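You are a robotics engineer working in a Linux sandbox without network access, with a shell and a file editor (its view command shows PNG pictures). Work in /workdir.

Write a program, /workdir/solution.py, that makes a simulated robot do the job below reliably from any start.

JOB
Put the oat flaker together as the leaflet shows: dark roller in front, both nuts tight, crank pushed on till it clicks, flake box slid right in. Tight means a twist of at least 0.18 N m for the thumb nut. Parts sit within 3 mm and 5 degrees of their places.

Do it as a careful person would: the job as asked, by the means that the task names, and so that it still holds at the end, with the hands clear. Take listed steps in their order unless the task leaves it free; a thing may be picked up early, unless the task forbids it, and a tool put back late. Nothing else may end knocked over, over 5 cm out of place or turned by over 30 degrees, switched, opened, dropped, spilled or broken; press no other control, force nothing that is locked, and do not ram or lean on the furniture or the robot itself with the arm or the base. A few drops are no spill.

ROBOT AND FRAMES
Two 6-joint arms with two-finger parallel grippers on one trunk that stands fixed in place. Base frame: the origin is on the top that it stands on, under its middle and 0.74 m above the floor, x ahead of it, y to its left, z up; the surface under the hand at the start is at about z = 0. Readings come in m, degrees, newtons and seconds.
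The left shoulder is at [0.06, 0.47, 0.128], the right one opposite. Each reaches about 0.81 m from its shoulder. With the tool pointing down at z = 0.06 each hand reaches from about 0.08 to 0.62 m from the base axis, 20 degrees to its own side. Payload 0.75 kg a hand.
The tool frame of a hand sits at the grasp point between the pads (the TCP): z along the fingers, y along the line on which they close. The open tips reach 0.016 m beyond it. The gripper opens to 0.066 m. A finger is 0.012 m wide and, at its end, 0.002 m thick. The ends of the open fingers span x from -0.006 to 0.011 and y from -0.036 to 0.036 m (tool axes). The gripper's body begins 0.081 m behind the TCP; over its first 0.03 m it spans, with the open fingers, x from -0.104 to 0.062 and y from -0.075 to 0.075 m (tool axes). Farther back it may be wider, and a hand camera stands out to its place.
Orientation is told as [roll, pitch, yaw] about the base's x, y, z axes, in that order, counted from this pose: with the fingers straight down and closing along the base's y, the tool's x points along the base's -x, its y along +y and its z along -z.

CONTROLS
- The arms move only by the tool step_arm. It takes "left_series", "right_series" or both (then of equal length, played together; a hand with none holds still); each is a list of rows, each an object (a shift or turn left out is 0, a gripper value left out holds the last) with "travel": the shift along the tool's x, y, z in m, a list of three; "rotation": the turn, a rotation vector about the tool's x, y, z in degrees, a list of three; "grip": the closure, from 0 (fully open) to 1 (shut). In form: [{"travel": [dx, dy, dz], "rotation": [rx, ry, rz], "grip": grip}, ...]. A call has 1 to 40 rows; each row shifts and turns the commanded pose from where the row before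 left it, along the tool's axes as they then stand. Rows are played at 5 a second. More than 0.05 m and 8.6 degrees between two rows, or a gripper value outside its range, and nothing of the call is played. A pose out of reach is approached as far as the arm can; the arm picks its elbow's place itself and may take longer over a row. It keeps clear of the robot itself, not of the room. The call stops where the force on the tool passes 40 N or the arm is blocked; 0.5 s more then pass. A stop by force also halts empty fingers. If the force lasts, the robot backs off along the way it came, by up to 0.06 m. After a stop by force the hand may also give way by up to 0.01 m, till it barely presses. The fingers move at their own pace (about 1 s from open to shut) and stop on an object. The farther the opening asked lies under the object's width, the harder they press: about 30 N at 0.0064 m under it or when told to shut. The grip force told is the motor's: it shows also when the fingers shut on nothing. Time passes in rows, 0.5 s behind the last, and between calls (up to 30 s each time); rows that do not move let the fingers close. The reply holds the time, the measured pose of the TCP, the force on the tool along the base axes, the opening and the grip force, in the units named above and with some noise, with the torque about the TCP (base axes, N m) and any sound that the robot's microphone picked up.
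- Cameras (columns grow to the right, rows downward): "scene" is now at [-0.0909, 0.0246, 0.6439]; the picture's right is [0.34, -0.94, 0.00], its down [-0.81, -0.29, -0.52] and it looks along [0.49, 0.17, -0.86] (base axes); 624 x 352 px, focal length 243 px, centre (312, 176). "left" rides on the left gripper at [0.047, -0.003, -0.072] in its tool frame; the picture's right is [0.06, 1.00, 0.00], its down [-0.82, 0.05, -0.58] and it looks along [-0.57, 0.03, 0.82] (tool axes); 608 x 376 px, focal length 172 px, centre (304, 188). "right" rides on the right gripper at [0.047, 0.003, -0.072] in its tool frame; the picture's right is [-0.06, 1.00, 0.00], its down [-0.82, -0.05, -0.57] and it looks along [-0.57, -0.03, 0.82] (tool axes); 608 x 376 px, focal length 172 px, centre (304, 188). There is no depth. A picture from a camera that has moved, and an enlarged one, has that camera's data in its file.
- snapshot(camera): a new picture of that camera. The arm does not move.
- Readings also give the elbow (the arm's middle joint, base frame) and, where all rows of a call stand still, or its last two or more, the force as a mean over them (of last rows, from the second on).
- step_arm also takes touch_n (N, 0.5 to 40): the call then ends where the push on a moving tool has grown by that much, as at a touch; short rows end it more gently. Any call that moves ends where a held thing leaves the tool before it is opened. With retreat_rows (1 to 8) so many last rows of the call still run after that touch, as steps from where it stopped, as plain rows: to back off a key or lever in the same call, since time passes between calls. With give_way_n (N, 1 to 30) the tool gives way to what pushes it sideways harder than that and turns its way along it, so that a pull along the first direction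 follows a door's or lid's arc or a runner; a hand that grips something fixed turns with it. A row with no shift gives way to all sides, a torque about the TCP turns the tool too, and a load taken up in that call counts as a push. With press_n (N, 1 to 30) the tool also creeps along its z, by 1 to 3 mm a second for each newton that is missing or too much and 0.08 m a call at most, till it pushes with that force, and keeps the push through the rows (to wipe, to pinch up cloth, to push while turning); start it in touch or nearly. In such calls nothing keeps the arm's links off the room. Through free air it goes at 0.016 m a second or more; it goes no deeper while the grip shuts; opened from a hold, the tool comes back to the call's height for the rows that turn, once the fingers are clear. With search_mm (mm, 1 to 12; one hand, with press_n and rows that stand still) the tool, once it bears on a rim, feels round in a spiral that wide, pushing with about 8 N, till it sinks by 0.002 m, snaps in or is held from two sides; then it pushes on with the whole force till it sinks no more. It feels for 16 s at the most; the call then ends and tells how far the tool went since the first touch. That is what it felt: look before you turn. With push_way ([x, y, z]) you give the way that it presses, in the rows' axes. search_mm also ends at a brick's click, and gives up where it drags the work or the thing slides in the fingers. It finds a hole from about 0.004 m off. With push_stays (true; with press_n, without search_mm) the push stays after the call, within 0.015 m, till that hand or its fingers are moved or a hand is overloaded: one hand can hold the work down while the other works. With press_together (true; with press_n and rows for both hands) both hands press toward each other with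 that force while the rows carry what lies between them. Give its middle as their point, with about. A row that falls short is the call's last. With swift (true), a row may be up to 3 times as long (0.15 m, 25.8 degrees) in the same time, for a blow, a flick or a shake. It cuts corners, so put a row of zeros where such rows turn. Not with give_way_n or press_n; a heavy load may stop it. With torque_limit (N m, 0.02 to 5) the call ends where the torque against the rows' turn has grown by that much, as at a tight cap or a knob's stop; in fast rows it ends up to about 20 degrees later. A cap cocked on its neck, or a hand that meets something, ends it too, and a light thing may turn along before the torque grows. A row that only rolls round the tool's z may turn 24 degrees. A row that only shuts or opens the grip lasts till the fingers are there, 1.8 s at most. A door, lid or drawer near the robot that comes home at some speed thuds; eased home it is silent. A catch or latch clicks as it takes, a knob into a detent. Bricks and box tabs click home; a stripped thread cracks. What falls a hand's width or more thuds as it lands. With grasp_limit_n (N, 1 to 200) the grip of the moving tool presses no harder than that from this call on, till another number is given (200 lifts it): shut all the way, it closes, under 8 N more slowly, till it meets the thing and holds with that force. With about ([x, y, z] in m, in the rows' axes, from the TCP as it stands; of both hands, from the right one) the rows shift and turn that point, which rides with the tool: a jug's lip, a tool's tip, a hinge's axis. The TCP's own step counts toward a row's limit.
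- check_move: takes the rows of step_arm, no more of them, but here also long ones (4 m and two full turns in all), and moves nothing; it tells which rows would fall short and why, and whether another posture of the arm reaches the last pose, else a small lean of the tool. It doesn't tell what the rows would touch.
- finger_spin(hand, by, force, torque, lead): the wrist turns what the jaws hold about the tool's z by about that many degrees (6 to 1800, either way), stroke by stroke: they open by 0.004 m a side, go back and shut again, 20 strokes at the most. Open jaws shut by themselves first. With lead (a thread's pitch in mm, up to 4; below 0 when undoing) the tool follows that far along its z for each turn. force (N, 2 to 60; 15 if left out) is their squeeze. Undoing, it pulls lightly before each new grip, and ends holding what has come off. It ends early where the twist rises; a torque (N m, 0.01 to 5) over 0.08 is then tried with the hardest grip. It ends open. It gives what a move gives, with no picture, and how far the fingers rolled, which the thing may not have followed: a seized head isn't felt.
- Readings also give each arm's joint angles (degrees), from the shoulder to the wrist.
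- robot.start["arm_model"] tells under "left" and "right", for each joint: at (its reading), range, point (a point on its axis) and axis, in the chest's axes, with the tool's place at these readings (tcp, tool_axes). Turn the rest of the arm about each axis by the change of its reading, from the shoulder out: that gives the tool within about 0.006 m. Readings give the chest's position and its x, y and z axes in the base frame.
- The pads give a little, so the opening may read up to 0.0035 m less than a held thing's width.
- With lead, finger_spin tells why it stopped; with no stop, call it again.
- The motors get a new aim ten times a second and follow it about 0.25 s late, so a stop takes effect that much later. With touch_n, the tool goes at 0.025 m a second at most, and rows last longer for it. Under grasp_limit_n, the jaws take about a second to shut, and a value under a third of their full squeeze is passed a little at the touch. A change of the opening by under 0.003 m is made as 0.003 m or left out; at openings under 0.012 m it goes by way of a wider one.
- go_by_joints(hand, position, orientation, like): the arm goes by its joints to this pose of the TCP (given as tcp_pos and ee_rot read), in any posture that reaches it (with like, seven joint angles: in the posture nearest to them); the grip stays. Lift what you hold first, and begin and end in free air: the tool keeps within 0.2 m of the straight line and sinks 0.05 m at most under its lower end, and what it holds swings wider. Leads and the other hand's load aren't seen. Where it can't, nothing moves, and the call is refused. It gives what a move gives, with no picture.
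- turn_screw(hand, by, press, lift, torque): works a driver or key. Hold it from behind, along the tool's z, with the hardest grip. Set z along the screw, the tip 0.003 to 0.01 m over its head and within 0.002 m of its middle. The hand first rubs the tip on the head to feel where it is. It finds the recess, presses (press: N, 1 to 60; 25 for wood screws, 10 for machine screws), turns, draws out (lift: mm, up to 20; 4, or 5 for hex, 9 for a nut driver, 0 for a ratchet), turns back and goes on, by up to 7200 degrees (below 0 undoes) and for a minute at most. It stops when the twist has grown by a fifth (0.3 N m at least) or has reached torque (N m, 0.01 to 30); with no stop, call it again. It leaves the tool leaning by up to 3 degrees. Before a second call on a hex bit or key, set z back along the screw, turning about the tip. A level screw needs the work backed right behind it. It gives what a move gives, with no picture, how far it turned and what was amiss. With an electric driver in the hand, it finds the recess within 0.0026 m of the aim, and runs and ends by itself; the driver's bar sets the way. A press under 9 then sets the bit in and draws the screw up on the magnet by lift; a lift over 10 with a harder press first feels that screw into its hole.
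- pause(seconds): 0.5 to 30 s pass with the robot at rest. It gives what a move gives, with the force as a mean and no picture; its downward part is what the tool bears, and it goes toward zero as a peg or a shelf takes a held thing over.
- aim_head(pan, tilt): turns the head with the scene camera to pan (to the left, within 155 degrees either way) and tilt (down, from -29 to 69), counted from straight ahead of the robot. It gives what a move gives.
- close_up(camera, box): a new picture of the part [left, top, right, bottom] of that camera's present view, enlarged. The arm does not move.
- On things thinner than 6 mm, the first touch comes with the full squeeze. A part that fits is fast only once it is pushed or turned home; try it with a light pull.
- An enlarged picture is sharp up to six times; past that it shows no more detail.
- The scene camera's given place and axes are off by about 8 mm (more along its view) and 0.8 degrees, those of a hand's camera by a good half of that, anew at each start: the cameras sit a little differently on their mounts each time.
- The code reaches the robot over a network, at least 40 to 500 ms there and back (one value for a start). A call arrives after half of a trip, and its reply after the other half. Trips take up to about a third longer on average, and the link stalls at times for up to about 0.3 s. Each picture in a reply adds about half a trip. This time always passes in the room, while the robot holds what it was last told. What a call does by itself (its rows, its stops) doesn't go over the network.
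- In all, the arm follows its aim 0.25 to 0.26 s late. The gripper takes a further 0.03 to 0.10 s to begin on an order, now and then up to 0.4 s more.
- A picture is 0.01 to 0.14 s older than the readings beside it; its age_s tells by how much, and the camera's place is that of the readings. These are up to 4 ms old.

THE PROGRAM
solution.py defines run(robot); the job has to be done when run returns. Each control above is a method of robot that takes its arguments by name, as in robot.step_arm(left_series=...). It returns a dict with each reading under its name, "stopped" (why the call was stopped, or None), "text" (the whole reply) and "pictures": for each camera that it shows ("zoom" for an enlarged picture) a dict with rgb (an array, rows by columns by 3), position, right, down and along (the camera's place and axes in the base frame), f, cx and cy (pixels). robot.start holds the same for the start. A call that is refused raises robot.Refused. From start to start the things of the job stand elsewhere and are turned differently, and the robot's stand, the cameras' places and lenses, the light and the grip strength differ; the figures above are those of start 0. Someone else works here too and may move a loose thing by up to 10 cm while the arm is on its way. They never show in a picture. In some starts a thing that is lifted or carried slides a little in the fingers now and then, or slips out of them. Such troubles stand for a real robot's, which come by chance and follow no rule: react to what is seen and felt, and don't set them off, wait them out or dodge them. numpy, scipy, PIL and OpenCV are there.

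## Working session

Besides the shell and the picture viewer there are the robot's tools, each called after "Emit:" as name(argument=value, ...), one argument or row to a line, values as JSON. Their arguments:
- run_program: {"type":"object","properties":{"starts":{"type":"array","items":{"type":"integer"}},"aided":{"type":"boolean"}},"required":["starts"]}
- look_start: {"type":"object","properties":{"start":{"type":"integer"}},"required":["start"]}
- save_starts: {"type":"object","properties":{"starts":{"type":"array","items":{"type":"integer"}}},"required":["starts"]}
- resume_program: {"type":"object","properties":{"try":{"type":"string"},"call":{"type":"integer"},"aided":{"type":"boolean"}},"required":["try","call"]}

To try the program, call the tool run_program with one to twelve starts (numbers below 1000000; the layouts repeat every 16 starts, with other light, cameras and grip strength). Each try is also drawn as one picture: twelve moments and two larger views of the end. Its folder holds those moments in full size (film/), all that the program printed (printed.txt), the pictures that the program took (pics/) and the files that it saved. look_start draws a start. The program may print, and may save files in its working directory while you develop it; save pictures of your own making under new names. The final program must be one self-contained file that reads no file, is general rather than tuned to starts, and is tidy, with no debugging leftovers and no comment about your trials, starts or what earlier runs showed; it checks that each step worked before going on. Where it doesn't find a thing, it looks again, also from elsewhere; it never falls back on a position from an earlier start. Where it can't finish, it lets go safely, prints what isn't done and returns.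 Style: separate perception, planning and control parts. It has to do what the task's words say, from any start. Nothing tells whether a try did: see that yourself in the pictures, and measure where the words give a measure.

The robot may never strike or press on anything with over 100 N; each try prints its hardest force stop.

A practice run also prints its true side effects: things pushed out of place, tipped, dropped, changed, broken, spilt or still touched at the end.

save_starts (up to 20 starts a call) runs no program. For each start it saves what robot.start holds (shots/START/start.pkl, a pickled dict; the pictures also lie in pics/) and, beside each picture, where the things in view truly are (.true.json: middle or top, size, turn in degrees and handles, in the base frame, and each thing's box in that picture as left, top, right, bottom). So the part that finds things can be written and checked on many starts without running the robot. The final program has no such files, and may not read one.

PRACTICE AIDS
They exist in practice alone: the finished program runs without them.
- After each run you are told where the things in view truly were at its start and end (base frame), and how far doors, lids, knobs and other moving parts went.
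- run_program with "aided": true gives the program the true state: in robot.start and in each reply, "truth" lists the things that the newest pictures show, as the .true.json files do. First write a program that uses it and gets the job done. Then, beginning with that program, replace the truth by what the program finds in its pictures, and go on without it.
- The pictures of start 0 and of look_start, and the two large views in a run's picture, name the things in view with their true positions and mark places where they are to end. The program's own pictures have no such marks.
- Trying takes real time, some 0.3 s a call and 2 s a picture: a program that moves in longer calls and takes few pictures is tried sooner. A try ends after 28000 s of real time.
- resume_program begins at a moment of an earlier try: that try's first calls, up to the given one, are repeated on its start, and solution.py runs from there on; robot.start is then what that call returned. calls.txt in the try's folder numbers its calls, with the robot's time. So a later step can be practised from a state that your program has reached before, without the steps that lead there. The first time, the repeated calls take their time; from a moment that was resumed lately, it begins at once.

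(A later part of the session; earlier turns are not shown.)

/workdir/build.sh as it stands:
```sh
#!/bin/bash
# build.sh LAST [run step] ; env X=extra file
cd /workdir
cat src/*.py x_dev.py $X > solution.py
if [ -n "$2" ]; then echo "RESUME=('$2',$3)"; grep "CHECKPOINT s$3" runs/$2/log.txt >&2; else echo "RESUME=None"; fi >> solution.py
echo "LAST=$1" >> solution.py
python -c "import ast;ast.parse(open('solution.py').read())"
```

```bash
cd /workdir && cat src/70_arm.py src/55_paths.py src/35_search.py; cat l.sh ls.sh
```

```text
# ======================================================================================
# Control: one arm with its gripper and camera
# ======================================================================================

PLAY = np.array([0.12, 1.1, 0.3, 0.2, 0.2, 0.22]) * DEG
RUN_UP = np.array([0.5, -1.0, -1.2, -1.3, 1.2, 1.2]) * DEG
STIFFNESS = np.array([105, 250, 250, 40, 100, 19])
EASING = (0.75, 0.5, 0.3, 0.15, 0.05)


class Arm:
    """Moves by joint angles. Friction lets each joint trail its aim by up to PLAY, so the aim leads by that much."""

    def __init__(self, robot, side):
        self.robot, self.side = robot, side
        self.linkage = Linkage(robot.start, side)
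        self.gauge = Gauge(self.linkage)
        picture = robot.start["pictures"][side]
        self.nominal = inv(tool_pose(robot.start, side)) @ Picture(picture).camera
        self.mount, _ = find_mount(picture, self.nominal, robot.start[side + "_width"] / MM)
        self.tint, self.calibrated = Picture(picture).tint, False
        self.held, self.hold, self.taken = None, None, None
        outward = np.sign(self.linkage.shoulder[1])
        self.parking = self.linkage.inverse(pointing_down([0.27, 0.42 * outward, 0.29], -70 * outward))
        self.q, self.clicked, self.asked, self.way_out = None, False, FULL_OPENING, Z
        self._read(robot.start)
        self.aim = self.q.copy()

    def _read(self, reply):
        side = self.side
        self._stands_at(tool_pose(reply, side), np.delete(reply[side + "_joint angles"], 2) * DEG)
        self.opening = reply[side + "_width"] / MM
        self.wrench = np.r_[reply[side + "_contact_force"], reply[side + "_wrist_torque"]]
        self.text = reply["text"]
        self.clicked |= any(line.startswith("heard") and ("snap" in line or "click" in line) for line in self.text.split("\n"))

    def _stands_at(self, T, otherwise):
        q = self.linkage.inverse(T)
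        q = otherwise if q is None else q
        if self.q is not None:
            self.gauge.forget(q - self.q)
        self.q = q

    def tool(self):
        return self.gauge.tool(self.q)

    def load(self):
        """The held thing as a list of (shape, pose in the tool's frame)."""
        return [(self.held.shape, self.hold)] if self.held else []

    def posture(self, T):
        q = self.gauge.joints(T)
        if q is None or self.linkage.slack(q) < -4:
            raise Trouble(f"the {self.side} hand does not reach that far")
        return q

    def picture(self, box=None):
        """A picture from the hand's camera, or of a part of its view, with the camera's pose as the gauge has it."""
        if box is None:
            data = self.robot.snapshot(camera=self.side)["pictures"][self.side]
        else:
            data = self.robot.close_up(camera=self.side, box=box)["pictures"]["zoom"]
        picture = Picture(data, tint=None if box is None and self.held is None else self.tint)
        self._stands_at(picture.camera @ inv(self.nominal), self.q)
        picture.camera, self.tint = self.tool() @ self.mount, picture.tint
        return picture

    def send(self, aims, openings=(), **options):
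        """Take the aim through the postures and the fingers through the openings, one row each.

        Gives the reason for a stop, or None."""
        rows, last, width = [], self.linkage.forward(self.aim), self.opening
        for q, opening in itertools.zip_longest(aims, openings):
            T = self.linkage.forward(q)
            step, last = inv(last) @ T, T
            rows.append({"travel": step[:3, 3].round(7).tolist(), "rotation": (rotvec(step) / DEG).round(5).tolist()})
            if opening is not None:
                rows[-1]["grip"], self.asked = float(np.clip(1 - opening / FULL_OPENING, 0, 1)), opening
        for first in range(0, len(rows), 40):
            reply = self.robot.step_arm(**{self.side + "_series": rows[first:first + 40]}, **options)
            self._read(reply)
            stop = reply["stopped"] or ("out of reach" if "out of reach" in self.text else None)
            if stop:
                say("   STOP", stop)  # dev
                self.aim = self.q.copy()
                self._check_load(width)
                return stop
        self.aim = np.array(aims[-1])
        self._check_load(width)
        return None

    def _check_load(self, width):
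        if self.held and self.opening < min(width - 4, 0.6 * width):
            thing, self.held = self.held, None
            thing.lose(self.tool()[:3, 3])
            raise Mishap(f"the {thing.name} slipped out of the fingers")

    def follow(self, postures, step=0.035, opening=None, free=True, **options):
        """Go through the postures to the last. In free air, where the joints end tells how far the aim is ahead."""
        start = self.q
        path = between(self.linkage, [start] + list(postures), step, 7.5 * DEG * min(1, step / 0.02))
        lead, way, aims = self.aim - start, np.zeros(6), []
        for last, q in zip([start] + path, path):
            moves = np.abs(q - last) > 1e-4
            way = np.where(moves, np.sign(q - last), way)
            lead = np.where(moves, way * PLAY, lead)
            aims.append(q + lead)
        stop = self.send(between(self.linkage, [self.aim] + aims, 0.048, 8.3 * DEG) + aims[-1:], [opening], **options)
        if free and not stop:
            trust = np.clip(0.6 + norm(path[-1] - start) / (60 * DEG), 0, 1)
            self.aim = self.aim + trust * np.abs(way) * (self.q + way * PLAY - self.aim)
        say("   move", self.side, "dq", np.round((path[-1] - start) / DEG, 2), "err", np.round((self.q - path[-1]) / DEG, 2), "F", self.wrench[:3], level=2)  # dev
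        return stop

    def line(self, start, end):
        """Postures that take the tool straight from one pose to the other."""
        twist = gap(start, end)
        count = int(norm(twist[:3]) / 0.02) + 1
        return [self.posture(nudge(start, twist * (i + 1) / count)) for i in range(count)]

    def straight(self, T, step=0.02, **options):
        return self.follow(self.line(self.tool(), T), step, **options)

    def glide(self, start, end, **options):
        """Go to the pose start and ease from there into end.

        Joints stick and then jump on short moves, so each is given a run-up that it is done with halfway."""
        first, last = self.posture(start), self.posture(end)
        way = np.where(np.abs(first - last) > 0.1 * DEG, np.sign(first - last), np.sign(RUN_UP))
        extra = way * np.maximum(np.abs(RUN_UP) - np.abs(first - last), 0)
        path = [self.posture(nudge(end, gap(end, start) * part)) + extra * max(0, 2 * part - 1) for part in EASING]
        return self.follow([first + extra] + path + [last], 0.012, **options)

    def withdraw(self, mm, way=None):
        """Draw back along the way, or else off a grasp, by up to mm: as far as the arm reaches."""
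        for part in (1, 0.75, 0.5, 0.25):
            goal = backed(self.tool(), part * mm) if way is None else pose(way * part * mm * MM) @ self.tool()
            q = self.gauge.joints(goal)
            if q is not None and self.linkage.slack(q) > -2:
                self.straight(goal)
                break

    def error(self, T, point):
        """The twist about the point from the tool's pose to T."""
        local = pose(apply(inv(T), point))
        return gap(self.tool() @ local, T @ local)

    def grip(self, opening, **options):
        """Set the fingers to the opening; 0 shuts them on whatever is between them."""
        self.send([self.aim], [opening], **options)

    def rest_at(self, T):
        """Aim right at the pose that the tool has come to, lest the joints creep on after their lead."""
        self.send([self.posture(T)])

    def press(self, way, force):
        """Creep along the way till the push reaches the force. A touch then tells the aim where the arm stands."""
        series, along = self.side + "_series", self.tool()[:3, :3].T @ way
        self._read(self.robot.step_arm(**{series: [{}] * 20}, press_n=force, push_way=along.tolist(), give_way_n=2))
        say("   pressed", self.wrench)  # dev
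        self._read(self.robot.step_arm(**{series: [{"travel": (2 * MM * along).tolist()}] * 6}, touch_n=1))
        say("   touched", self.wrench)  # dev
        self.aim = self.q.copy()

    def pushing(self, q, point, force):
        """The aim at which the arm, held up in the posture q, pushes on the point with the force."""
        rate = carry(self.gauge.tool(q)[:3, 3], point) @ self.linkage.jacobian(q)
        give = rate[:3].T @ force / STIFFNESS
        return q + give + np.clip(2 * give, -PLAY, PLAY)

    def rolled(self, q, degrees):
        """The posture with the last joint turned on about the tool's z."""
        return q + np.eye(6)[5] * self.linkage.sense * degrees * DEG

    def twist(self):
        """The torque with which the last joint turns the tool on about its z."""
        return -self.wrench[3:] @ self.tool()[:3, 2]

    def release(self, opening):
        self.held, self.way_out = None, Z
        self.grip(opening)


# ======================================================================================
# Planning: room for the hand, and ways through the air
# ======================================================================================

FAR = 0.05


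def separation(first, first_pose, second, second_pose):
    """The distance between two shapes, up to FAR; below 0 where they overlap."""
    relative = inv(first_pose) @ second_pose
    least = FAR
    for solid, other, T in ((first, second, relative), (second, first, inv(relative))):
        points = apply(T, other.skin)
        near = np.all((points > solid.corners.min(0) - least) & (points < solid.corners.max(0) + least), axis=1)
        if near.any():
            least = min(least, solid.distance(points[near]).min())
    return least


def room(movers, obstacles):
    """The least distance between any of the movers and any of the obstacles; both are (shape, pose) pairs."""
    least = FAR
    for (first, a), (second, b) in itertools.product(movers, obstacles):
        if norm(apply(a, first.middle) - apply(b, second.middle)) < first.radius + second.radius + least:
            least = min(least, separation(first, a, second, b))
    return least


def lowest(movers):
    return min(apply(T, shape.corners)[:, 2].min() for shape, T in movers)


def hand_at(tool, opening):
    return make_hand(2 * round(opening / 2)), tool


def arm_room(gauge, q, obstacles):
    """The least distance from the forearm and the wrist to the obstacles and the table."""
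    frames = gauge.linkage.frames(q + gauge.offsets)
    points = apply(gauge.foot, np.linspace(frames[2][:3, 3], frames[4][:3, 3], 9))
    distances = [shape.distance(apply(inv(T), points)).min() for shape, T in obstacles]
    return min(distances + [points[:, 2].min()]) - 0.042


def between(linkage, postures, shift_step, turn_step):
    """Postures along straight lines in joint space, no farther apart than the steps; the first is left out."""
    dense = []
    for start, end in zip(postures, postures[1:]):
        tools = [linkage.forward(start + part * (end - start)) for part in np.linspace(0, 1, 5)]
        moves = [gap(a, b) for a, b in zip(tools, tools[1:])]
        count = 4 * max(max(norm(move[:3]) / shift_step, norm(move[3:]) / turn_step) for move in moves)
        dense += list(np.linspace(start, end, int(count) + 2)[1:])
    return dense


class Router:
    """Finds a way for one arm, with the given opening and load, past the obstacles."""

    MARGIN = 0.018

    def __init__(self, gauge, opening, load, obstacles):
        self.gauge, self.opening, self.load, self.obstacles = gauge, opening, load, obstacles

    def movers(self, q):
        tool = self.gauge.tool(q)
        return [hand_at(tool, self.opening)] + [(shape, tool @ hold) for shape, hold in self.load]

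    def room(self, q):
        movers = self.movers(q)
        return min(room(movers, self.obstacles), lowest(movers), arm_room(self.gauge, q, self.obstacles))

    def raised(self, q, height):
        """The posture lifted till the hand and its load are above height."""
        rise = height - lowest(self.movers(q))
        if rise <= 0:
            return q
        tool = self.gauge.tool(q)
        lifted = self.gauge.joints(pose(Z * rise) @ tool)
        if lifted is not None and self.gauge.linkage.slack(lifted) > 0:
            return lifted
        return q - np.eye(6)[1] * rise / np.hypot(*(tool[:2, 3] - self.gauge.linkage.shoulder[:2]))

    def candidates(self, start, goal):
        yield [start, goal]
        ends = [(self.raised(start, height), self.raised(goal, height)) for height in (0.08, 0.13, 0.2, 0.24, 0.29)]
        for a, b in ends:
            yield [start, a, b, goal]
        chance = np.random.default_rng(0)
        for _ in range(150):
            a, b = (ends[chance.integers(len(ends))][end] for end in (0, 1))
            top = ends[chance.integers(2, len(ends))]
            parts = chance.uniform(0, 1, (1, 6)) if chance.integers(2) else np.array([[0.0], [1.0]])
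            vias = top[0] + parts * (top[1] - top[0]) + chance.normal(0, [7, 7, 9, 0, 0, 0], (len(parts), 6)) * DEG
            if all(self.gauge.linkage.slack(via) > 0 and self.room(via) > self.MARGIN for via in vias):
                yield [start, a, *vias, b, goal]

    def way(self, start, goal):
        """Postures from start to goal. Close to either end it is enough not to come nearer to things than there."""
        ends = [(self.gauge.tool(q)[:3, 3], self.room(q) - 3 * MM) for q in (start, goal)]
        best, best_lack = None, np.inf
        for tried, postures in enumerate(self.candidates(start, goal)):
            lack = 0
            for q in between(self.gauge.linkage, postures, 0.016, 8 * DEG):
                place = self.gauge.tool(q)[:3, 3]
                wanted = min([self.MARGIN] + [had + 0.08 * norm(place - end) for end, had in ends])
                lack = max(lack, wanted - self.room(q))
                if lack >= best_lack:
                    break
            if lack < best_lack:
                best, best_lack = postures, lack
            if best_lack <= 0.1 * MM * max(0, tried - 6):
                break
        if best_lack > 0.008:
            raise Trouble("there is no free way for the arm")
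        return best


# ======================================================================================
# Perception: finding things on the table
# ======================================================================================

TABLE = np.array([[-0.03, -0.56], [0.72, 0.62]])
FLAT = np.array([1, 1, 0.15, 0.15, 0.15, 1])
ON_TABLE = spread(5, 6) * FLAT
CONVINCING = 0.4


class Thing:
    """Something on the table: its shape, the colour that gives it away, and the ways in which it can lie."""

    def __init__(self, name, shape, stuff, period, rests):
        self.name, self.shape, self.stuff, self.period, self.rests = name, shape, stuff, period, rests
        self.fixture = shape in (BODY, LEAFLET, REST)
        self.rolls = shape in (DARK_ROLLER, PALE_ROLLER)
        self.mark = next(piece for piece in shape.pieces if piece.stuff == stuff).corners.mean(0)
        self.pose, self.seated, self.clues, self.failures = None, False, [], []

    def lose(self, near):
        """Forget the pose; near is where to look first."""
        self.pose, self.seated, self.clues = None, False, [near * [1, 1, 0]]

    def reach(self):
        """The radius round the middle of its coloured patch within which all of it lies, with room to spare."""
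        return 1.4 * np.linalg.norm(self.shape.corners - self.mark, axis=1).max() + 0.012


def lying(shape, T):
    """The shape turned by T and set down on the table."""
    return pose(-Z * apply(T, shape.corners)[:, 2].min()) @ T


def make_things():
    up = np.eye(4)
    over, sides = spin(X, 180), [spin(X, 90), spin(X, -90)]
    rollers = [shift(z=26), shift(z=18)]
    things = [Thing("body", BODY, "wood", 360, [up]), Thing("leaflet", LEAFLET, "white", 360, [up]),
              Thing("pale roller", PALE_ROLLER, "white", 180, rollers),
              Thing("dark roller", DARK_ROLLER, "black", 360, rollers),
              Thing("hopper", HOPPER, "green", 180, [up]),
              Thing("flake box", BOX, "wood", 360, [up] + [lying(BOX, T) for T in sides]),
              Thing("crank", CRANK, "red", 360, [shift(z=10), shift(z=10) @ over]),
              Thing("roller rest", REST, "wood", 180, [up])]
    for which in ("first", "second"):
        things += [Thing(which + " keeper", KEEPER, "white", 180, [up] + [lying(KEEPER, T) for T in (sides[0], over)]),
                   Thing(which + " nut", NUT, "brass", 15, [up])]
    return {thing.name: thing for thing in things}


def on_table(points):
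    return np.all((points[..., :2] > TABLE[0]) & (points[..., :2] < TABLE[1]), axis=-1)


def free_mask(picture, stuff, level, screens):
    """Pixels of the stuff's colour that lie over the table and belong to none of the screens."""
    pixels = np.stack(np.meshgrid(np.arange(picture.width), np.arange(picture.height)), axis=2)
    mask = picture.mask(stuff) & on_table(picture.on_level(pixels, level))
    for shape, T, margin in screens:
        mask &= picture.outline(shape, T, grow=int(margin > 0) + 1) == 0
    return mask


def seeds(picture, thing, screens):
    """Places on the table where patches of the thing's colour show, those of the likeliest size first."""
    rest = thing.rests[0]
    level = apply(rest, thing.mark)[2]
    mask = cv2.morphologyEx(free_mask(picture, thing.stuff, level, screens).astype(np.uint8), cv2.MORPH_CLOSE,
                            np.ones((3, 3), np.uint8))
    _, _, stats, centres = cv2.connectedComponentsWithStats(mask)
    found = []
    for area, centre in zip(stats[1:, cv2.CC_STAT_AREA], centres[1:]):
        place = picture.on_level(centre, level)
        guess = pose(place - apply(rest, thing.mark)) @ rest
        share = area / max(picture.outline(thing.shape, guess, thing.stuff).sum(), 1)
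        if area >= 5 and 0.08 < share < 4:
            found.append((abs(np.log(share)), place))
    return [place for _, place in sorted(found, key=lambda seed: seed[0])[:6]]


def match_on_table(picture, thing, rest, seed, screens):
    """The best (score, pose) pairs for the thing lying near the seed."""
    mark = apply(rest, thing.mark)
    seed = picture.on_level(picture.project(seed), mark[2])
    view = picture.towards(seed, thing.reach(), 96)
    yaws = np.arange(0, thing.period if rest is thing.rests[0] else 360, 15 if thing.shape.radius < 0.06 else 7.5)
    guesses = [pose(seed) @ spin(Z, yaw) @ pose(-mark) @ rest for yaw in yaws]
    return [(score, pose(view.on_level(view.project(seed) + pixels, seed[2]) - seed) @ T)
            for score, T, pixels in match_outline(view, thing.shape, guesses, screens, 20)[:3]]


def merit(picture, shape, fit, screens):
    """How well a fit agrees with the picture, in its edges and in its colours: from 0 to 1."""
    if fit.count < 20:
        return 0
    view = picture.towards(apply(fit.pose, shape.middle), 1.3 * shape.radius, 96)
    colours = match_outline(view, shape, [fit.pose], screens, 0)
    return fit.support * colours[0][0] if colours else 0


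def recognise(picture, thing, rest, seed, screens):
    """(merit, pose) of the best fit for the thing lying near the seed."""
    results = [(0, None)]
    for score, guess in match_on_table(picture, thing, rest, seed, screens):
        if score > 0.2:
            rough = np.clip((2 * MM + 0.04 * thing.shape.radius) / picture.pixel_size(seed), 2, 14)
            fit = fit_shape([picture], thing.shape, guess, 1.3 * ON_TABLE, screens, np.geomspace(rough, 1, 7))
            results.append((merit(picture, thing.shape, fit, screens), fit.pose))
    return max(results, key=lambda result: result[0])


def still_there(picture, thing, screens):
    """False if much of the thing's place is in view and does not have its colour."""
    inner = picture.outline(thing.shape, thing.pose, thing.stuff) > 0
    shown = inner.copy()
    for shape, T, _ in screens:
        if shape is not REST:
            shown &= picture.outline(shape, T, grow=1) == 0
    return shown.sum() <= 0.5 * inner.sum() or picture.mask(thing.stuff)[shown].mean() > 0.3


def fit_standing(picture, shape, seed, upright, doubt, screens):
    """Fit a large thing that stands round the seed, turned by up to 45 degrees from the pose upright."""
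    view = picture.towards(seed, 1.3 * shape.radius, 120)
    guesses = [pose(seed) @ spin(Z, yaw) @ pose(-seed) @ upright for yaw in range(-45, 46, 5)]
    fits = []
    for _, T, pixels in match_outline(view, shape, guesses, screens, 25)[:4]:
        guess = pose(view.on_level(view.project(seed) + pixels, seed[2]) - seed) @ T
        fits.append(fit_shape([picture], shape, guess, doubt, screens, np.geomspace(11, 1, 9)))
    return max(fits, key=lambda fit: fit.support)


def broadest_patch(picture, stuff, level, size, screens):
    """The place over the table round which most of the stuff's colour shows."""
    mask = free_mask(picture, stuff, level, screens).astype(np.float32)
    side = int(size / picture.pixel_size(np.array([0.4, 0, level])))
    return picture.on_level(np.array(cv2.minMaxLoc(cv2.blur(mask, (side, side)))[3]), level)


def levelling(camera, body):
    """The correction to a camera's pose that makes the body, as that camera sees it, stand on the table."""
    eye = camera[:3, 3]
    upright = pose(eye) @ pose(axes=turn(np.cross(body[:3, 2], Z))) @ pose(-eye)
    way = 0.3 * camera[:3, 2] - Z
    return pose(-way * (upright @ body)[2, 3] / way[2]) @ upright
#!/bin/bash
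# l.sh [run] [grep -v pattern]
d=$(ls -d /workdir/runs/${1}* | tail -1); echo $d
grep -vE "  move${2:+|$2}" $d/log.txt | sed 's/  */ /g; s/\[ /[/g' | grep -vE "^ (File|~|\^|[a-z])" | cut -c1-150
#!/bin/bash
# short log
/workdir/l.sh $1 "hold|spot|sight|stroke|firm|opened| nut \[|hover|at grasp|closed|push [0-9]|oversee|CHECKPOINT|put down|pressed|touched|at hub|regrip|the commanded pose now lies${2:+|$2}"
```

```bash
cd /workdir && ./build.sh 9 && tail -3 solution.py
```

```text
        say(traceback.format_exc()); print(traceback.format_exc()[-150:])
RESUME=None
LAST=9
```

Emit:
run_program(
  starts=[33,34,35,37,38,39,40,41],
)

```text
start 33: the program ran to its end; ended at 999 s after 558 calls; force stops 0; side effects: none; picture: runs/044_start33/film.png
truly, at the start (base frame, m): dark drive roller middle [0.162, 0.228, 0.026], turned -158.0 degrees; pale roller middle [0.229, 0.265, 0.026], turned -158.0 degrees; bearing keeper middle [0.503, 0.252, 0.024], turned 120.0 degrees; bearing keeper middle [0.514, 0.16, 0.024], turned -126.0 degrees; hopper middle [0.442, -0.169, 0.028], turned -171.0 degrees; flake box middle [0.297, 0.465, 0.022], turned -121.0 degrees; thumb nut middle [0.321, -0.08, 0.007], turned -58.0 degrees; thumb nut middle [0.241, -0.163, 0.007], turned 146.0 degrees; crank middle [0.157, 0.036, 0.01], turned 13.0 degrees; roller rest middle [0.192, 0.25, 0.006], turned -68.0 degrees
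truly, at the end (base frame, m): dark drive roller middle [0.351, 0.094, 0.098], turned -180.0 degrees; pale roller middle [0.389, 0.101, 0.098], turned 0.0 degrees; hopper middle [0.371, 0.101, 0.18], turned -90.0 degrees; flake box middle [0.343, 0.098, 0.03], turned -90.0 degrees; thumb nut middle [0.446, 0.1, 0.164], turned -151.0 degrees; thumb nut middle [0.294, 0.1, 0.164], turned -165.0 degrees; crank middle [0.351, 0.008, 0.067], turned 179.0 degrees; roller rest middle [0.193, 0.25, 0.006], turned -68.0 degrees

start 34: the program ran to its end; ended at 294 s after 173 calls; force stops 0; side effects: none; picture: runs/044_start34/film.png
truly, at the start (base frame, m): dark drive roller middle [0.307, 0.231, 0.026], turned -172.0 degrees; pale roller middle [0.381, 0.251, 0.026], turned -172.0 degrees; bearing keeper middle [0.106, 0.106, 0.024], turned 170.0 degrees; bearing keeper middle [0.463, 0.029, 0.024], turned 119.0 degrees; hopper middle [0.489, -0.099, 0.028], turned 58.0 degrees; flake box middle [0.356, 0.482, 0.022], turned -13.0 degrees; thumb nut middle [0.142, -0.188, 0.007], turned -61.0 degrees; thumb nut middle [0.339, -0.154, 0.007], turned 14.0 degrees; crank middle [0.231, -0.079, 0.01], turned -31.0 degrees; roller rest middle [0.342, 0.245, 0.006], turned -82.0 degrees; leaflet middle [0.579, 0.313, 0.133], turned -88.0 degrees
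truly, at the end (base frame, m): dark drive roller middle [0.301, 0.09, 0.098], turned 0.0 degrees; pale roller middle [0.339, 0.101, 0.098], turned 180.0 degrees; bearing keeper middle [0.321, 0.139, 0.128], turned -90.0 degrees; bearing keeper middle [0.463, 0.029, 0.024], turned 119.0 degrees; hopper middle [0.489, -0.099, 0.028], turned 58.0 degrees; flake box middle [0.356, 0.482, 0.022], turned -13.0 degrees; thumb nut middle [0.142, -0.188, 0.007], turned -61.0 degrees; thumb nut middle [0.339, -0.154, 0.007], turned 14.0 degrees; crank middle [0.231, -0.079, 0.01], turned -31.0 degrees; roller rest middle [0.344, 0.245, 0.006], turned -82.0 degrees; leaflet middle [0.579, 0.313, 0.133], turned -88.0 degrees; lid middle [0.67, -0.43, 0.167], turned -90.0 degrees
 1869, in pick
    raise Trouble(f"the fingers do not get round the {thing.name}")
<run_path>.Trouble: the fingers do not get round the second keeper

start 35: the program ran to its end; ended at 1180 s after 591 calls; force stops 0; side effects: none; picture: runs/044_start35/film.png
truly, at the start (base frame, m): dark drive roller middle [0.181, 0.108, 0.026], turned 176.0 degrees; pale roller middle [0.258, 0.11, 0.026], turned 176.0 degrees; bearing keeper middle [0.275, 0.267, 0.024], turned 50.0 degrees; bearing keeper middle [0.372, 0.256, 0.024], turned -21.0 degrees; hopper middle [0.422, -0.245, 0.028], turned 110.0 degrees; flake box middle [0.14, 0.29, 0.022], turned -56.0 degrees; thumb nut middle [0.192, -0.28, 0.007], turned -64.0 degrees; thumb nut middle [0.274, -0.342, 0.007], turned -51.0 degrees; crank middle [0.102, -0.183, 0.01], turned 16.0 degrees; roller rest middle [0.218, 0.113, 0.006], turned -94.0 degrees; leaflet middle [0.528, 0.094, 0.133], turned -94.0 degrees
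truly, at the end (base frame, m): dark drive roller middle [0.251, -0.057, 0.098], turned -180.0 degrees; pale roller middle [0.289, -0.05, 0.098], turned 180.0 degrees; hopper middle [0.27, -0.05, 0.18], turned 90.0 degrees; flake box middle [0.243, -0.048, 0.03], turned -90.0 degrees; thumb nut middle [0.194, -0.05, 0.164], turned 98.0 degrees; thumb nut middle [0.346, -0.05, 0.164], turned 113.0 degrees; crank middle [0.253, -0.142, 0.067], turned 0.0 degrees; roller rest middle [0.218, 0.113, 0.006], turned -94.0 degrees; leaflet middle [0.528, 0.094, 0.133], turned -94.0 degrees

start 37: the program ran to its end; ended at 1221 s after 708 calls; force stops 0; side effects: none; picture: runs/044_start37/film.png
truly, at the start (base frame, m): dark drive roller middle [0.121, 0.246, 0.026], turned -180.0 degrees; pale roller middle [0.197, 0.255, 0.026], turned -180.0 degrees; bearing keeper middle [0.488, 0.135, 0.024], turned -11.0 degrees; bearing keeper middle [0.378, 0.361, 0.024], turned 119.0 degrees; hopper middle [0.526, -0.071, 0.028], turned -28.0 degrees; flake box middle [0.318, 0.47, 0.022], turned 73.0 degrees; thumb nut middle [0.201, -0.105, 0.007], turned 31.0 degrees; thumb nut middle [0.361, -0.091, 0.007], turned -132.0 degrees; crank middle [0.117, 0.025, 0.01], turned 23.0 degrees; roller rest middle [0.158, 0.255, 0.006], turned -90.0 degrees; leaflet middle [0.649, 0.36, 0.133], turned -90.0 degrees; lid middle [0.67, -0.43, 0.167], turned -90.0 degrees
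truly, at the end (base frame, m): dark drive roller middle [0.301, 0.093, 0.098], turned 180.0 degrees; pale roller middle [0.338, 0.1, 0.098], turned 0.0 degrees; hopper middle [0.321, 0.099, 0.18], turned 90.0 degrees; flake box middle [0.293, 0.098, 0.03], turned -90.0 degrees; thumb nut middle [0.244, 0.1, 0.164], turned 147.0 degrees; thumb nut middle [0.396, 0.1, 0.164], turned -16.0 degrees; crank middle [0.301, 0.008, 0.067], turned 6.0 degrees; roller rest middle [0.16, 0.255, 0.006], turned -90.0 degrees; lid middle [0.67, -0.43, 0.167], turned -90.0 degrees

start 38: the program ran to its end; ended at 1326 s after 722 calls; force stops 0; side effects: none; picture: runs/044_start38/film.png
truly, at the start (base frame, m): dark drive roller middle [0.381, 0.199, 0.026], turned -152.0 degrees; pale roller middle [0.444, 0.243, 0.026], turned -152.0 degrees; bearing keeper middle [0.196, 0.161, 0.024], turned 101.0 degrees; bearing keeper middle [0.558, 0.122, 0.024], turned 33.0 degrees; hopper middle [0.553, -0.073, 0.028], turned 130.0 degrees; flake box middle [0.305, 0.494, 0.022], turned 180.0 degrees; thumb nut middle [0.318, -0.208, 0.007], turned -104.0 degrees; thumb nut middle [0.27, -0.201, 0.007], turned -110.0 degrees; crank middle [0.147, -0.007, 0.01], turned 8.0 degrees; roller rest middle [0.409, 0.224, 0.006], turned -62.0 degrees; leaflet middle [0.61, 0.422, 0.133], turned -88.0 degrees
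truly, at the end (base frame, m): dark drive roller middle [0.351, 0.043, 0.098], turned 180.0 degrees; pale roller middle [0.388, 0.05, 0.098], turned 0.0 degrees; hopper middle [0.37, 0.051, 0.18], turned -90.0 degrees; flake box middle [0.343, 0.048, 0.03], turned -90.0 degrees; thumb nut middle [0.446, 0.05, 0.164], turned -64.0 degrees; thumb nut middle [0.294, 0.05, 0.164], turned 44.0 degrees; crank middle [0.351, -0.042, 0.067], turned 177.0 degrees; roller rest middle [0.41, 0.224, 0.006], turned -61.0 degrees

start 39: the program ran to its end; ended at 1307 s after 647 calls; force stops 0; side effects: of hopper is still touched; picture: runs/044_start39/film.png
truly, at the start (base frame, m): dark drive roller middle [0.159, 0.179, 0.026], turned -162.0 degrees; pale roller middle [0.229, 0.211, 0.026], turned -162.0 degrees; bearing keeper middle [0.418, 0.19, 0.024], turned 87.0 degrees; bearing keeper middle [0.484, 0.236, 0.024], turned -99.0 degrees; hopper middle [0.546, -0.223, 0.028], turned 49.0 degrees; flake box middle [0.284, 0.449, 0.022], turned 154.0 degrees; thumb nut middle [0.234, -0.221, 0.007], turned -82.0 degrees; thumb nut middle [0.317, -0.236, 0.007], turned 120.0 degrees; crank middle [0.351, -0.131, 0.01], turned 21.0 degrees; roller rest middle [0.191, 0.199, 0.006], turned -72.0 degrees
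truly, at the end (base frame, m): dark drive roller middle [0.351, 0.041, 0.098], turned 0.0 degrees; bearing keeper middle [0.37, 0.01, 0.128], turned -90.0 degrees; hopper middle [0.371, 0.05, 0.18], turned 90.0 degrees; flake box middle [0.284, 0.449, 0.022], turned 154.0 degrees; thumb nut middle [0.294, 0.05, 0.164], turned 70.0 degrees; thumb nut middle [0.446, 0.05, 0.166], turned -3.0 degrees; crank middle [0.351, -0.131, 0.01], turned 21.0 degrees; roller rest middle [0.191, 0.198, 0.006], turned -72.0 degrees; leaflet middle [0.687, 0.338, 0.133], turned -89.0 degrees
^
Refused: row 2 steps farther than a row can; nothing moved

start 40: the program ran to its end; ended at 357 s after 221 calls; force stops 0; side effects: none; picture: runs/044_start40/film.png
truly, at the start (base frame, m): dark drive roller middle [0.178, 0.282, 0.026], turned 173.0 degrees; pale roller middle [0.254, 0.281, 0.026], turned 173.0 degrees; bearing keeper middle [0.401, 0.173, 0.024], turned -179.0 degrees; bearing keeper middle [0.53, 0.025, 0.024], turned -119.0 degrees; hopper middle [0.48, -0.133, 0.028], turned -13.0 degrees; flake box middle [0.266, 0.456, 0.022], turned 121.0 degrees; thumb nut middle [0.231, -0.195, 0.007], turned -105.0 degrees; thumb nut middle [0.156, -0.234, 0.007], turned -45.0 degrees; crank middle [0.16, -0.089, 0.01], turned 27.0 degrees; roller rest middle [0.215, 0.286, 0.006], turned -97.0 degrees; leaflet middle [0.57, 0.427, 0.133], turned -94.0 degrees
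truly, at the end (base frame, m): dark drive roller middle [0.301, 0.041, 0.098], turned -180.0 degrees; pale roller middle [0.339, 0.05, 0.098], turned -180.0 degrees; hopper middle [0.321, 0.05, 0.18], turned 90.0 degrees; flake box middle [0.266, 0.456, 0.022], turned 121.0 degrees; thumb nut middle [0.244, 0.05, 0.17], turned 133.0 degrees; thumb nut middle [0.156, -0.234, 0.007], turned -45.0 degrees; crank middle [0.16, -0.089, 0.01], turned 27.0 degrees; roller rest middle [0.215, 0.286, 0.006], turned -97.0 degrees; leaflet middle [0.57, 0.427, 0.133], turned -94.0 degrees
^
Refused: row 2 steps farther than a row can; nothing moved

start 41: the program ran to its end; ended at 2465 s after 1657 calls; force stops 0; side effects: none; picture: runs/044_start41/film.png
truly, at the start (base frame, m): dark drive roller middle [0.216, 0.128, 0.026], turned -171.0 degrees; pale roller middle [0.289, 0.149, 0.026], turned -171.0 degrees; bearing keeper middle [0.296, -0.139, 0.024], turned 73.0 degrees; bearing keeper middle [0.383, 0.165, 0.024], turned 144.0 degrees; hopper middle [0.451, -0.207, 0.028], turned 84.0 degrees; flake box middle [0.335, 0.316, 0.022], turned 14.0 degrees; thumb nut middle [0.225, -0.212, 0.007], turned -105.0 degrees; thumb nut middle [0.286, -0.198, 0.007], turned -107.0 degrees; crank middle [0.092, -0.227, 0.01], turned 27.0 degrees
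truly, at the end (base frame, m): dark drive roller middle [0.252, -0.057, 0.098], turned -180.0 degrees; pale roller middle [0.289, -0.05, 0.098], turned -180.0 degrees; bearing keeper middle [0.27, -0.088, 0.128], turned -91.0 degrees; bearing keeper middle [0.27, -0.012, 0.128], turned 88.0 degrees; hopper middle [0.269, -0.049, 0.18], turned -90.0 degrees; flake box middle [0.335, 0.316, 0.022], turned 14.0 degrees; thumb nut middle [0.346, -0.049, 0.164], turned -66.0 degrees; thumb nut middle [0.194, -0.05, 0.164], turned -179.0 degrees; crank middle [0.092, -0.227, 0.01], turned 27.0 degrees; roller rest middle [0.252, 0.142, 0.006], turned -80.0 degrees; leaflet middle [0.535, 0.15, 0.133], turned -91.0 degrees
 "solution.py", line 2082, in tighten
    raise Trouble(f"the {thing.name} does not get tight")
<run_path>.Trouble: the second nut does not get tight
```

```bash
cd /workdir && ./l.sh 044_start34 "sight|CHECKPOINT" | sed -n '1,200p' | awk 'NR>45' | head -120
```

```text
70 114 hold pale roller [1.2 -0.0 -1.9 |-0.06 0.90 0.30] 0.81 [2.2 -0.0 -3.0 |-0.15 2.61 -0.12] 0.85 309 w 34.6
70 114 peck 0 [0.0 -0.7 -22.3 |-0.38 -0.08 0.43] [0.6 -0.8 -0.1 0.13 0.07 -0.01]
72 117 hold pale roller [0.0 0.0 -0.1 |-0.02 0.33 -0.41] 0.88 [0.6 0.0 -0.7 |-0.05 1.21 -0.54] 0.87 249 w 34.6
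72 117 down [0.2 -0.3 -3.8 |-0.02 0.04 0.33] [1.3 -2.1 0.3 0.12 0.05 -0.01]
75 126 examine pale roller [-0.1 0.3 0.9 |-1.60 -0.22 0.74] 0.91 272 col 0.68 0.93
76 126 PLAN first keeper left 2.6 direct
78 136 spot first keeper [0.0 0.5 2.4 |-0.17 0.04 0.28] 0.68 0.96 168
80 139 spot first keeper [0.1 0.1 0.4 | 0.36 -0.04 -0.09] 0.75 0.96 168
82 142 spot first keeper [-0.5 0.3 -0.4 | 0.27 -0.03 -0.03] 0.82 0.97 189
82 142 at grasp [-0.2 -1.2 -0.4 | 0.09 0.17 -0.19]
83 144 closed 14.9 of 16.0
85 146 hold first keeper [0.0 0.1 0.8 | 0.01 -0.04 -0.06] 0.88 [1.8 0.2 2.4 |-0.13 -7.04 0.27] 0.93 144 w 14.9
87 152 hold first keeper [0.3 -0.2 0.5 | 0.05 -0.08 0.21] 0.86 [2.7 -0.3 -0.5 |-0.05 -1.87 0.54] 0.93 141 w 14.9
89 156 hold first keeper [0.2 -0.2 0.7 | 0.04 -0.16 0.34] 0.89 [2.5 -0.3 -0.2 |-0.04 -2.33 0.58] 0.99 141 w 14.9
89 156 hover [1.2 -0.9 -1.7 | 0.55 -2.06 0.14]
91 159 hold first keeper [0.2 0.1 -0.7 | 0.00 0.86 -0.15] 0.97 [0.3 0.1 -1.4 | 0.24 2.00 -0.26] 0.98 121 w 14.9
91 159 hover [-0.3 -1.3 1.5 | 0.00 0.83 0.20]
93 163 hold first keeper [-0.1 0.0 -0.1 | 0.01 0.16 -0.18] 0.93 [-0.1 0.1 -0.2 | 0.15 0.31 -0.24] 0.94 122 w 14.9
93 163 hover [-1.4 0.3 -0.3 | 0.13 -0.48 0.09]
95 166 hold first keeper [-0.3 0.0 -0.1 |-0.00 0.34 -0.48] 0.90 [-0.2 0.0 -0.7 |-0.03 1.36 -0.58] 0.87 121 w 14.9
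95 166 peck 0 [-1.3 -1.9 -21.9 |-0.01 0.86 0.07] [-2.1 -0.7 2.4 0.06 0.15 -0.02]
97 170 hold first keeper [-0.2 0.0 -0.7 | 0.05 -0.02 -0.79] 0.98 [-0.1 0.1 -0.9 | 0.21 0.25 -0.95] 0.95 121 w 14.9
97 170 down [-1.5 -1.6 2.9 |-0.40 -0.29 0.17] [-2.4 0.4 15.6 0.37 0.32 -0.02]
99 173 hold first keeper [-0.1 0.0 -0.9 | 0.05 -0.25 -0.83] 0.95 [-0.0 0.0 -1.1 | 0.11 -0.11 -1.04] 0.93 120 w 14.9
99 173 down [-1.6 -1.3 3.2 |-0.26 -0.04 -0.07] [-1.3 -0.2 15. 0.32 0.27 -0.01]
101 176 hold first keeper [-0.1 0.0 -0.8 | 0.04 -0.12 -0.77] 0.93 [-0.0 0.0 -1.2 | 0.12 0.21 -1.00] 0.95 120 w 14.9
101 176 down [-1.9 -0.5 3.1 |-0.15 0.27 -0.22] [-1.4 1.7 15.3 0.14 0.28 0.03]
104 180 examine first keeper [0.2 -0.2 2.8 | 0.23 -1.01 -0.14] 0.98 168 col 0.67 1.00
105 180 PLAN second keeper left 19.8 (405 375 0 0°)
107 186 spot second keeper [-0.4 -0.7 1.0 |-0.12 -0.14 -0.10] 0.77 0.91 410
109 190 spot second keeper [0.1 -0.2 0.0 |-0.08 -0.07 0.04] 0.82 0.96 420
111 193 spot second keeper [-0.2 -0.3 -0.4 |-0.23 -0.07 -0.14] 0.78 0.90 434
111 193 at grasp [0.1 1.8 -4.8 |-0.14 0.05 -0.37]
113 196 spot second keeper [0.0 -0.4 0.0 |-0.13 0.13 0.18] 0.78 0.91 434
113 196 at grasp [1.0 0.5 -5.3 |-0.12 0.06 0.36]
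115 200 spot second keeper [0.1 -0.1 0.2 | 0.04 -0.01 -0.16] 0.83 0.93 434
115 200 at grasp [-1.3 1.3 -5.4 | 0.65 0.12 -0.27]
117 204 spot second keeper [-0.1 0.3 -0.1 | 0.01 0.10 0.09] 0.83 0.92 434
117 204 at grasp [1.1 2.5 -5.4 | 0.05 0.67 -0.06]
117 204 TROUBLE the fingers do not get round the second keeper
119 206 PLAN second keeper left 25.8 (405 375 0 180°)
121 209 spot second keeper [0.3 0.2 0.3 |-0.04 -0.14 -0.03] 0.74 0.92 410
123 212 spot second keeper [-0.0 -0.3 0.1 |-0.00 -0.01 0.20] 0.83 0.95 420
125 215 spot second keeper [0.1 0.1 -0.3 | 0.04 -0.01 -0.12] 0.82 0.91 434
125 215 at grasp [-0.9 1.4 -5.1 | 0.33 0.11 -0.47]
127 219 spot second keeper [-0.3 -0.2 -0.1 |-0.06 0.06 -0.18] 0.82 0.91 434
127 219 at grasp [-1.2 1.4 -5.1 | 0.35 0.14 -0.03]
129 223 spot second keeper [0.0 -0.2 -0.0 |-0.00 0.03 0.07] 0.85 0.94 434
129 223 at grasp [-1.5 1.5 -5.6 | 0.46 0.49 0.24]
131 226 spot second keeper [0.2 0.3 -0.1 |-0.04 0.14 -0.13] 0.79 0.89 432
131 226 at grasp [-0.0 3.3 -5.5 | 0.21 0.72 -0.29]
131 226 TROUBLE the fingers do not get round the second keeper
133 229 PLAN second keeper left 30.9 (405 375 0 180°)
135 231 spot second keeper [0.2 0.3 0.4 | 0.02 -0.12 0.09] 0.74 0.90 408
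137 234 spot second keeper [-0.5 -0.0 0.2 | 0.00 -0.06 0.03] 0.84 0.98 420
139 238 spot second keeper [0.2 -0.2 -0.3 | 0.03 0.05 -0.05] 0.83 0.94 434
139 238 at grasp [0.4 2.3 -5.1 | 0.45 0.10 -0.21]
141 241 spot second keeper [0.1 -0.1 -0.2 |-0.03 0.01 0.12] 0.83 0.96 434
141 241 at grasp [-0.8 0.3 -5.4 | 0.02 0.22 0.44]
143 245 spot second keeper [-0.1 0.0 -0.2 | 0.04 0.02 0.00] 0.82 0.93 434
143 245 at grasp [-2.1 1.0 -5.7 | 0.70 0.44 0.20]
145 248 spot second keeper [0.2 -0.0 0.0 |-0.03 -0.08 -0.15] 0.82 0.95 434
145 248 at grasp [0.3 1.2 -5.2 | 0.27 0.05 -0.42]
145 248 TROUBLE the fingers do not get round the second keeper
147 251 PLAN second keeper left 36.0 (405 375 0 0°)
149 253 spot second keeper [-0.3 0.1 0.4 |-0.10 -0.12 0.19] 0.75 0.91 408
151 257 spot second keeper [-0.1 0.0 0.1 | 0.01 -0.02 0.05] 0.82 0.95 420
153 260 spot second keeper [0.1 -0.3 -0.3 | 0.04 0.04 -0.11] 0.84 0.94 434
153 260 at grasp [1.4 2.4 -5.6 | 0.65 0.23 -0.42]
155 264 spot second keeper [-0.0 -0.2 -0.2 | 0.03 -0.01 0.16] 0.81 0.91 434
155 264 at grasp [-1.9 0.6 -5.9 | 0.56 0.35 0.32]
157 267 spot second keeper [0.1 0.3 0.0 |-0.01 0.04 -0.04] 0.84 0.93 432
157 267 at grasp [0.9 3.4 -5.5 | 0.36 0.33 0.20]
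159 271 spot second keeper [-0.0 -0.2 -0.1 | 0.09 -0.08 0.09] 0.82 0.93 434
159 271 at grasp [-2.2 0.4 -6.1 | 0.47 0.66 -0.15]
159 271 TROUBLE the fingers do not get round the second keeper
161 273 PLAN second keeper left 40.6 (405 375 0 0°)
163 276 spot second keeper [-0.1 0.2 0.4 |-0.04 -0.06 -0.13] 0.70 0.87 408
165 279 spot second keeper [0.3 -0.1 0.1 |-0.10 -0.06 0.18] 0.77 0.93 420
167 283 spot second keeper [0.1 -0.3 -0.3 |-0.09 0.06 -0.12] 0.86 0.95 434
167 283 at grasp [1.8 2.0 -5.7 | 0.36 0.16 -0.28]
169 286 spot second keeper [-0.4 0.2 -0.1 | 0.10 0.11 -0.09] 0.85 0.93 434
169 286 at grasp [-1.2 0.3 -5.9 | 0.38 0.48 0.03]
171 290 spot second keeper [0.3 -0.2 -0.0 | 0.04 0.07 -0.04] 0.81 0.91 432
171 290 at grasp [0.5 3.1 -5.7 | 0.28 0.60 -0.29]
173 294 spot second keeper [-0.0 0.2 0.1 |-0.02 -0.05 -0.05] 0.82 0.92 434
173 294 at grasp [-0.3 0.6 -5.4 | 0.34 0.05 0.28]
173 294 TROUBLE the fingers do not get round the second keeper
173 294 Traceback (most recent call last):
<run_path>.Trouble: the fingers do not get round the second keeper
```

```bash
cd /workdir && for s in 39 40; do ./l.sh 044_start$s "sight" | tail -22; grep -B1 -A25 Traceback runs/044_start$s/log.txt | grep -E "line [0-9]+, in" ; done
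```

```text
624 1235 stroke 0.13 w 25.0 [0.3 -1.5 -0.6 |-0.43 0.13 1.00]
625 1238 stroke 0.16 w 25.4 [0.6 -0.8 -0.5 |-0.38 0.21 1.06]
626 1241 stroke 0.16 w 25.7 [0.8 -0.4 -0.3 |-0.16 0.17 0.92]
627 1245 stroke 0.17 w 24.7 [0.8 -0.6 -2.5 |-0.10 0.26 1.10]
628 1248 stroke 0.16 w 24.7 [0.5 -1.4 -2.5 |-0.33 0.28 0.94]
631 1249 nut [-0.5 0.0 -0.7 |-0.30 -0.47 0.02] 1.00 88 h 3.25
632 1253 stroke 0.23 w 25.0 [0.9 -0.6 -3.0 |-0.16 0.39 1.27]
633 1261 stroke 0.25 w 25.4 [1.1 -0.2 -3.0 |-0.15 0.40 1.38]
634 1269 stroke 0.17 w 24.7 [0.7 -0.8 -3.0 |-0.21 0.31 1.11]
635 1277 stroke 0.12 w 24.7 [1.3 0.1 -2.2 |-0.12 0.26 1.31]
636 1281 stroke 0.11 w 25.0 [0.6 -0.7 -0.9 |-0.31 0.15 0.98]
637 1284 stroke 0.11 w 25.2 [0.4 -1.1 -0.8 |-0.31 0.15 0.98]
638 1287 stroke 0.16 w 25.7 [0.3 -1.5 -0.4 |-0.34 0.28 0.93]
639 1291 stroke 0.17 w 25.4 [0.8 -0.8 -0.3 |-0.23 0.08 0.67]
640 1294 stroke 0.17 w 24.7 [0.6 -1.4 -1.7 |-0.19 0.31 1.10]
641 1298 stroke 0.13 w 24.7 [1.0 -0.5 -1.7 |-0.20 0.30 1.00]
642 1301 stroke 0.15 w 25.0 [0.9 -0.9 -2.0 |-0.14 0.39 1.16]
643 1304 stroke 0.15 w 25.2 [0.8 -0.9 -2.3 |-0.23 0.44 1.07]
646 1305 nut [-0.4 -0.0 -1.0 |-0.23 -0.46 0.02] 0.99 88 h 2.21
646 1305 Traceback (most recent call last):
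Refused: row 2 steps farther than a row can; nothing moved

  File "solution.py", line 2290, in run
  File "solution.py", line 2209, in insist
  File "solution.py", line 2232, in <lambda>
  File "solution.py", line 2016, in screw_on
  File "solution.py", line 2051, in run_down
  File "solution.py", line 2036, in stroke
  File "solution.py", line 1473, in send
  File "solution.py", line 2260, in f
184 300 CHECKPOINT s5 call 184
185 300 PLAN first nut right 6.6 direct
189 313 spot first nut [1.3 -0.2 1.0 |-0.10 -0.03 -0.17] 0.80 0.89 109
192 316 spot first nut [-0.5 0.4 -0.2 |-0.11 0.00 -0.19] 0.83 0.94 115
195 320 spot first nut [-0.3 0.4 -0.2 |-0.15 0.21 -0.29] 0.82 0.94 131
195 320 at grasp [-0.2 0.3 -0.3 |-0.09 0.14 -0.52]
196 323 closed 23.8 of 24.5
199 324 hold first nut [0.2 -0.1 -0.3 |-0.08 0.04 -0.07] 0.92 [0.2 -0.2 -0.3 |-0.49 -0.08 -0.07] 0.93 123 w 23.8
203 336 hold first nut [0.2 -0.3 0.2 |-0.31 0.21 -0.13] 0.97 [0.2 -0.3 0.2 |-0.69 0.23 -0.25] 0.96 120 w 23.8
206 339 hold first nut [0.2 -0.1 -0.0 |-0.19 0.08 -0.07] 0.97 [0.2 -0.1 -0.0 |-0.50 0.18 -0.16] 0.99 121 w 23.8
206 339 hover [-1.9 -1.8 -3.7 |-0.58 0.89 -0.22]
209 343 hold first nut [0.1 -0.2 -0.1 |-0.11 0.02 -0.04] 0.96 [0.1 -0.2 -0.1 |-0.30 -0.03 0.10] 0.95 120 w 23.8
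209 343 hover [-0.9 -1.2 -1.2 |-0.12 0.54 0.13]
212 347 hold first nut [0.2 -0.2 -0.0 |-0.20 0.07 -0.08] 0.94 [0.2 -0.3 -0.0 |-0.39 0.05 -0.24] 0.95 120 w 23.8
212 347 hover [-0.6 -0.5 0.5 | 0.17 0.17 -0.03]
215 351 hold first nut [0.4 -0.3 0.2 |-0.28 -0.18 -0.16] 0.93 [0.5 -0.3 0.2 |-0.53 -0.26 -0.61] 0.94 119 w 23.8
215 351 peck 0 [-0.9 0.6 -4.3 | 0.03 0.27 -0.07] [1.8 7.5 2.4 -0.28 0.01 0.05]
217 354 CHECKPOINT s20 call 217
220 356 nut [-0.7 0.3 0.3 |-0.32 -0.75 0.04] 0.93 134 h 6.25
220 356 Traceback (most recent call last):
Refused: row 2 steps farther than a row can; nothing moved

  File "solution.py", line 2290, in run
  File "solution.py", line 2209, in insist
  File "solution.py", line 2231, in <lambda>
  File "solution.py", line 2016, in screw_on
  File "solution.py", line 2051, in run_down
  File "solution.py", line 2036, in stroke
  File "solution.py", line 1473, in send
  File "solution.py", line 2260, in f
```

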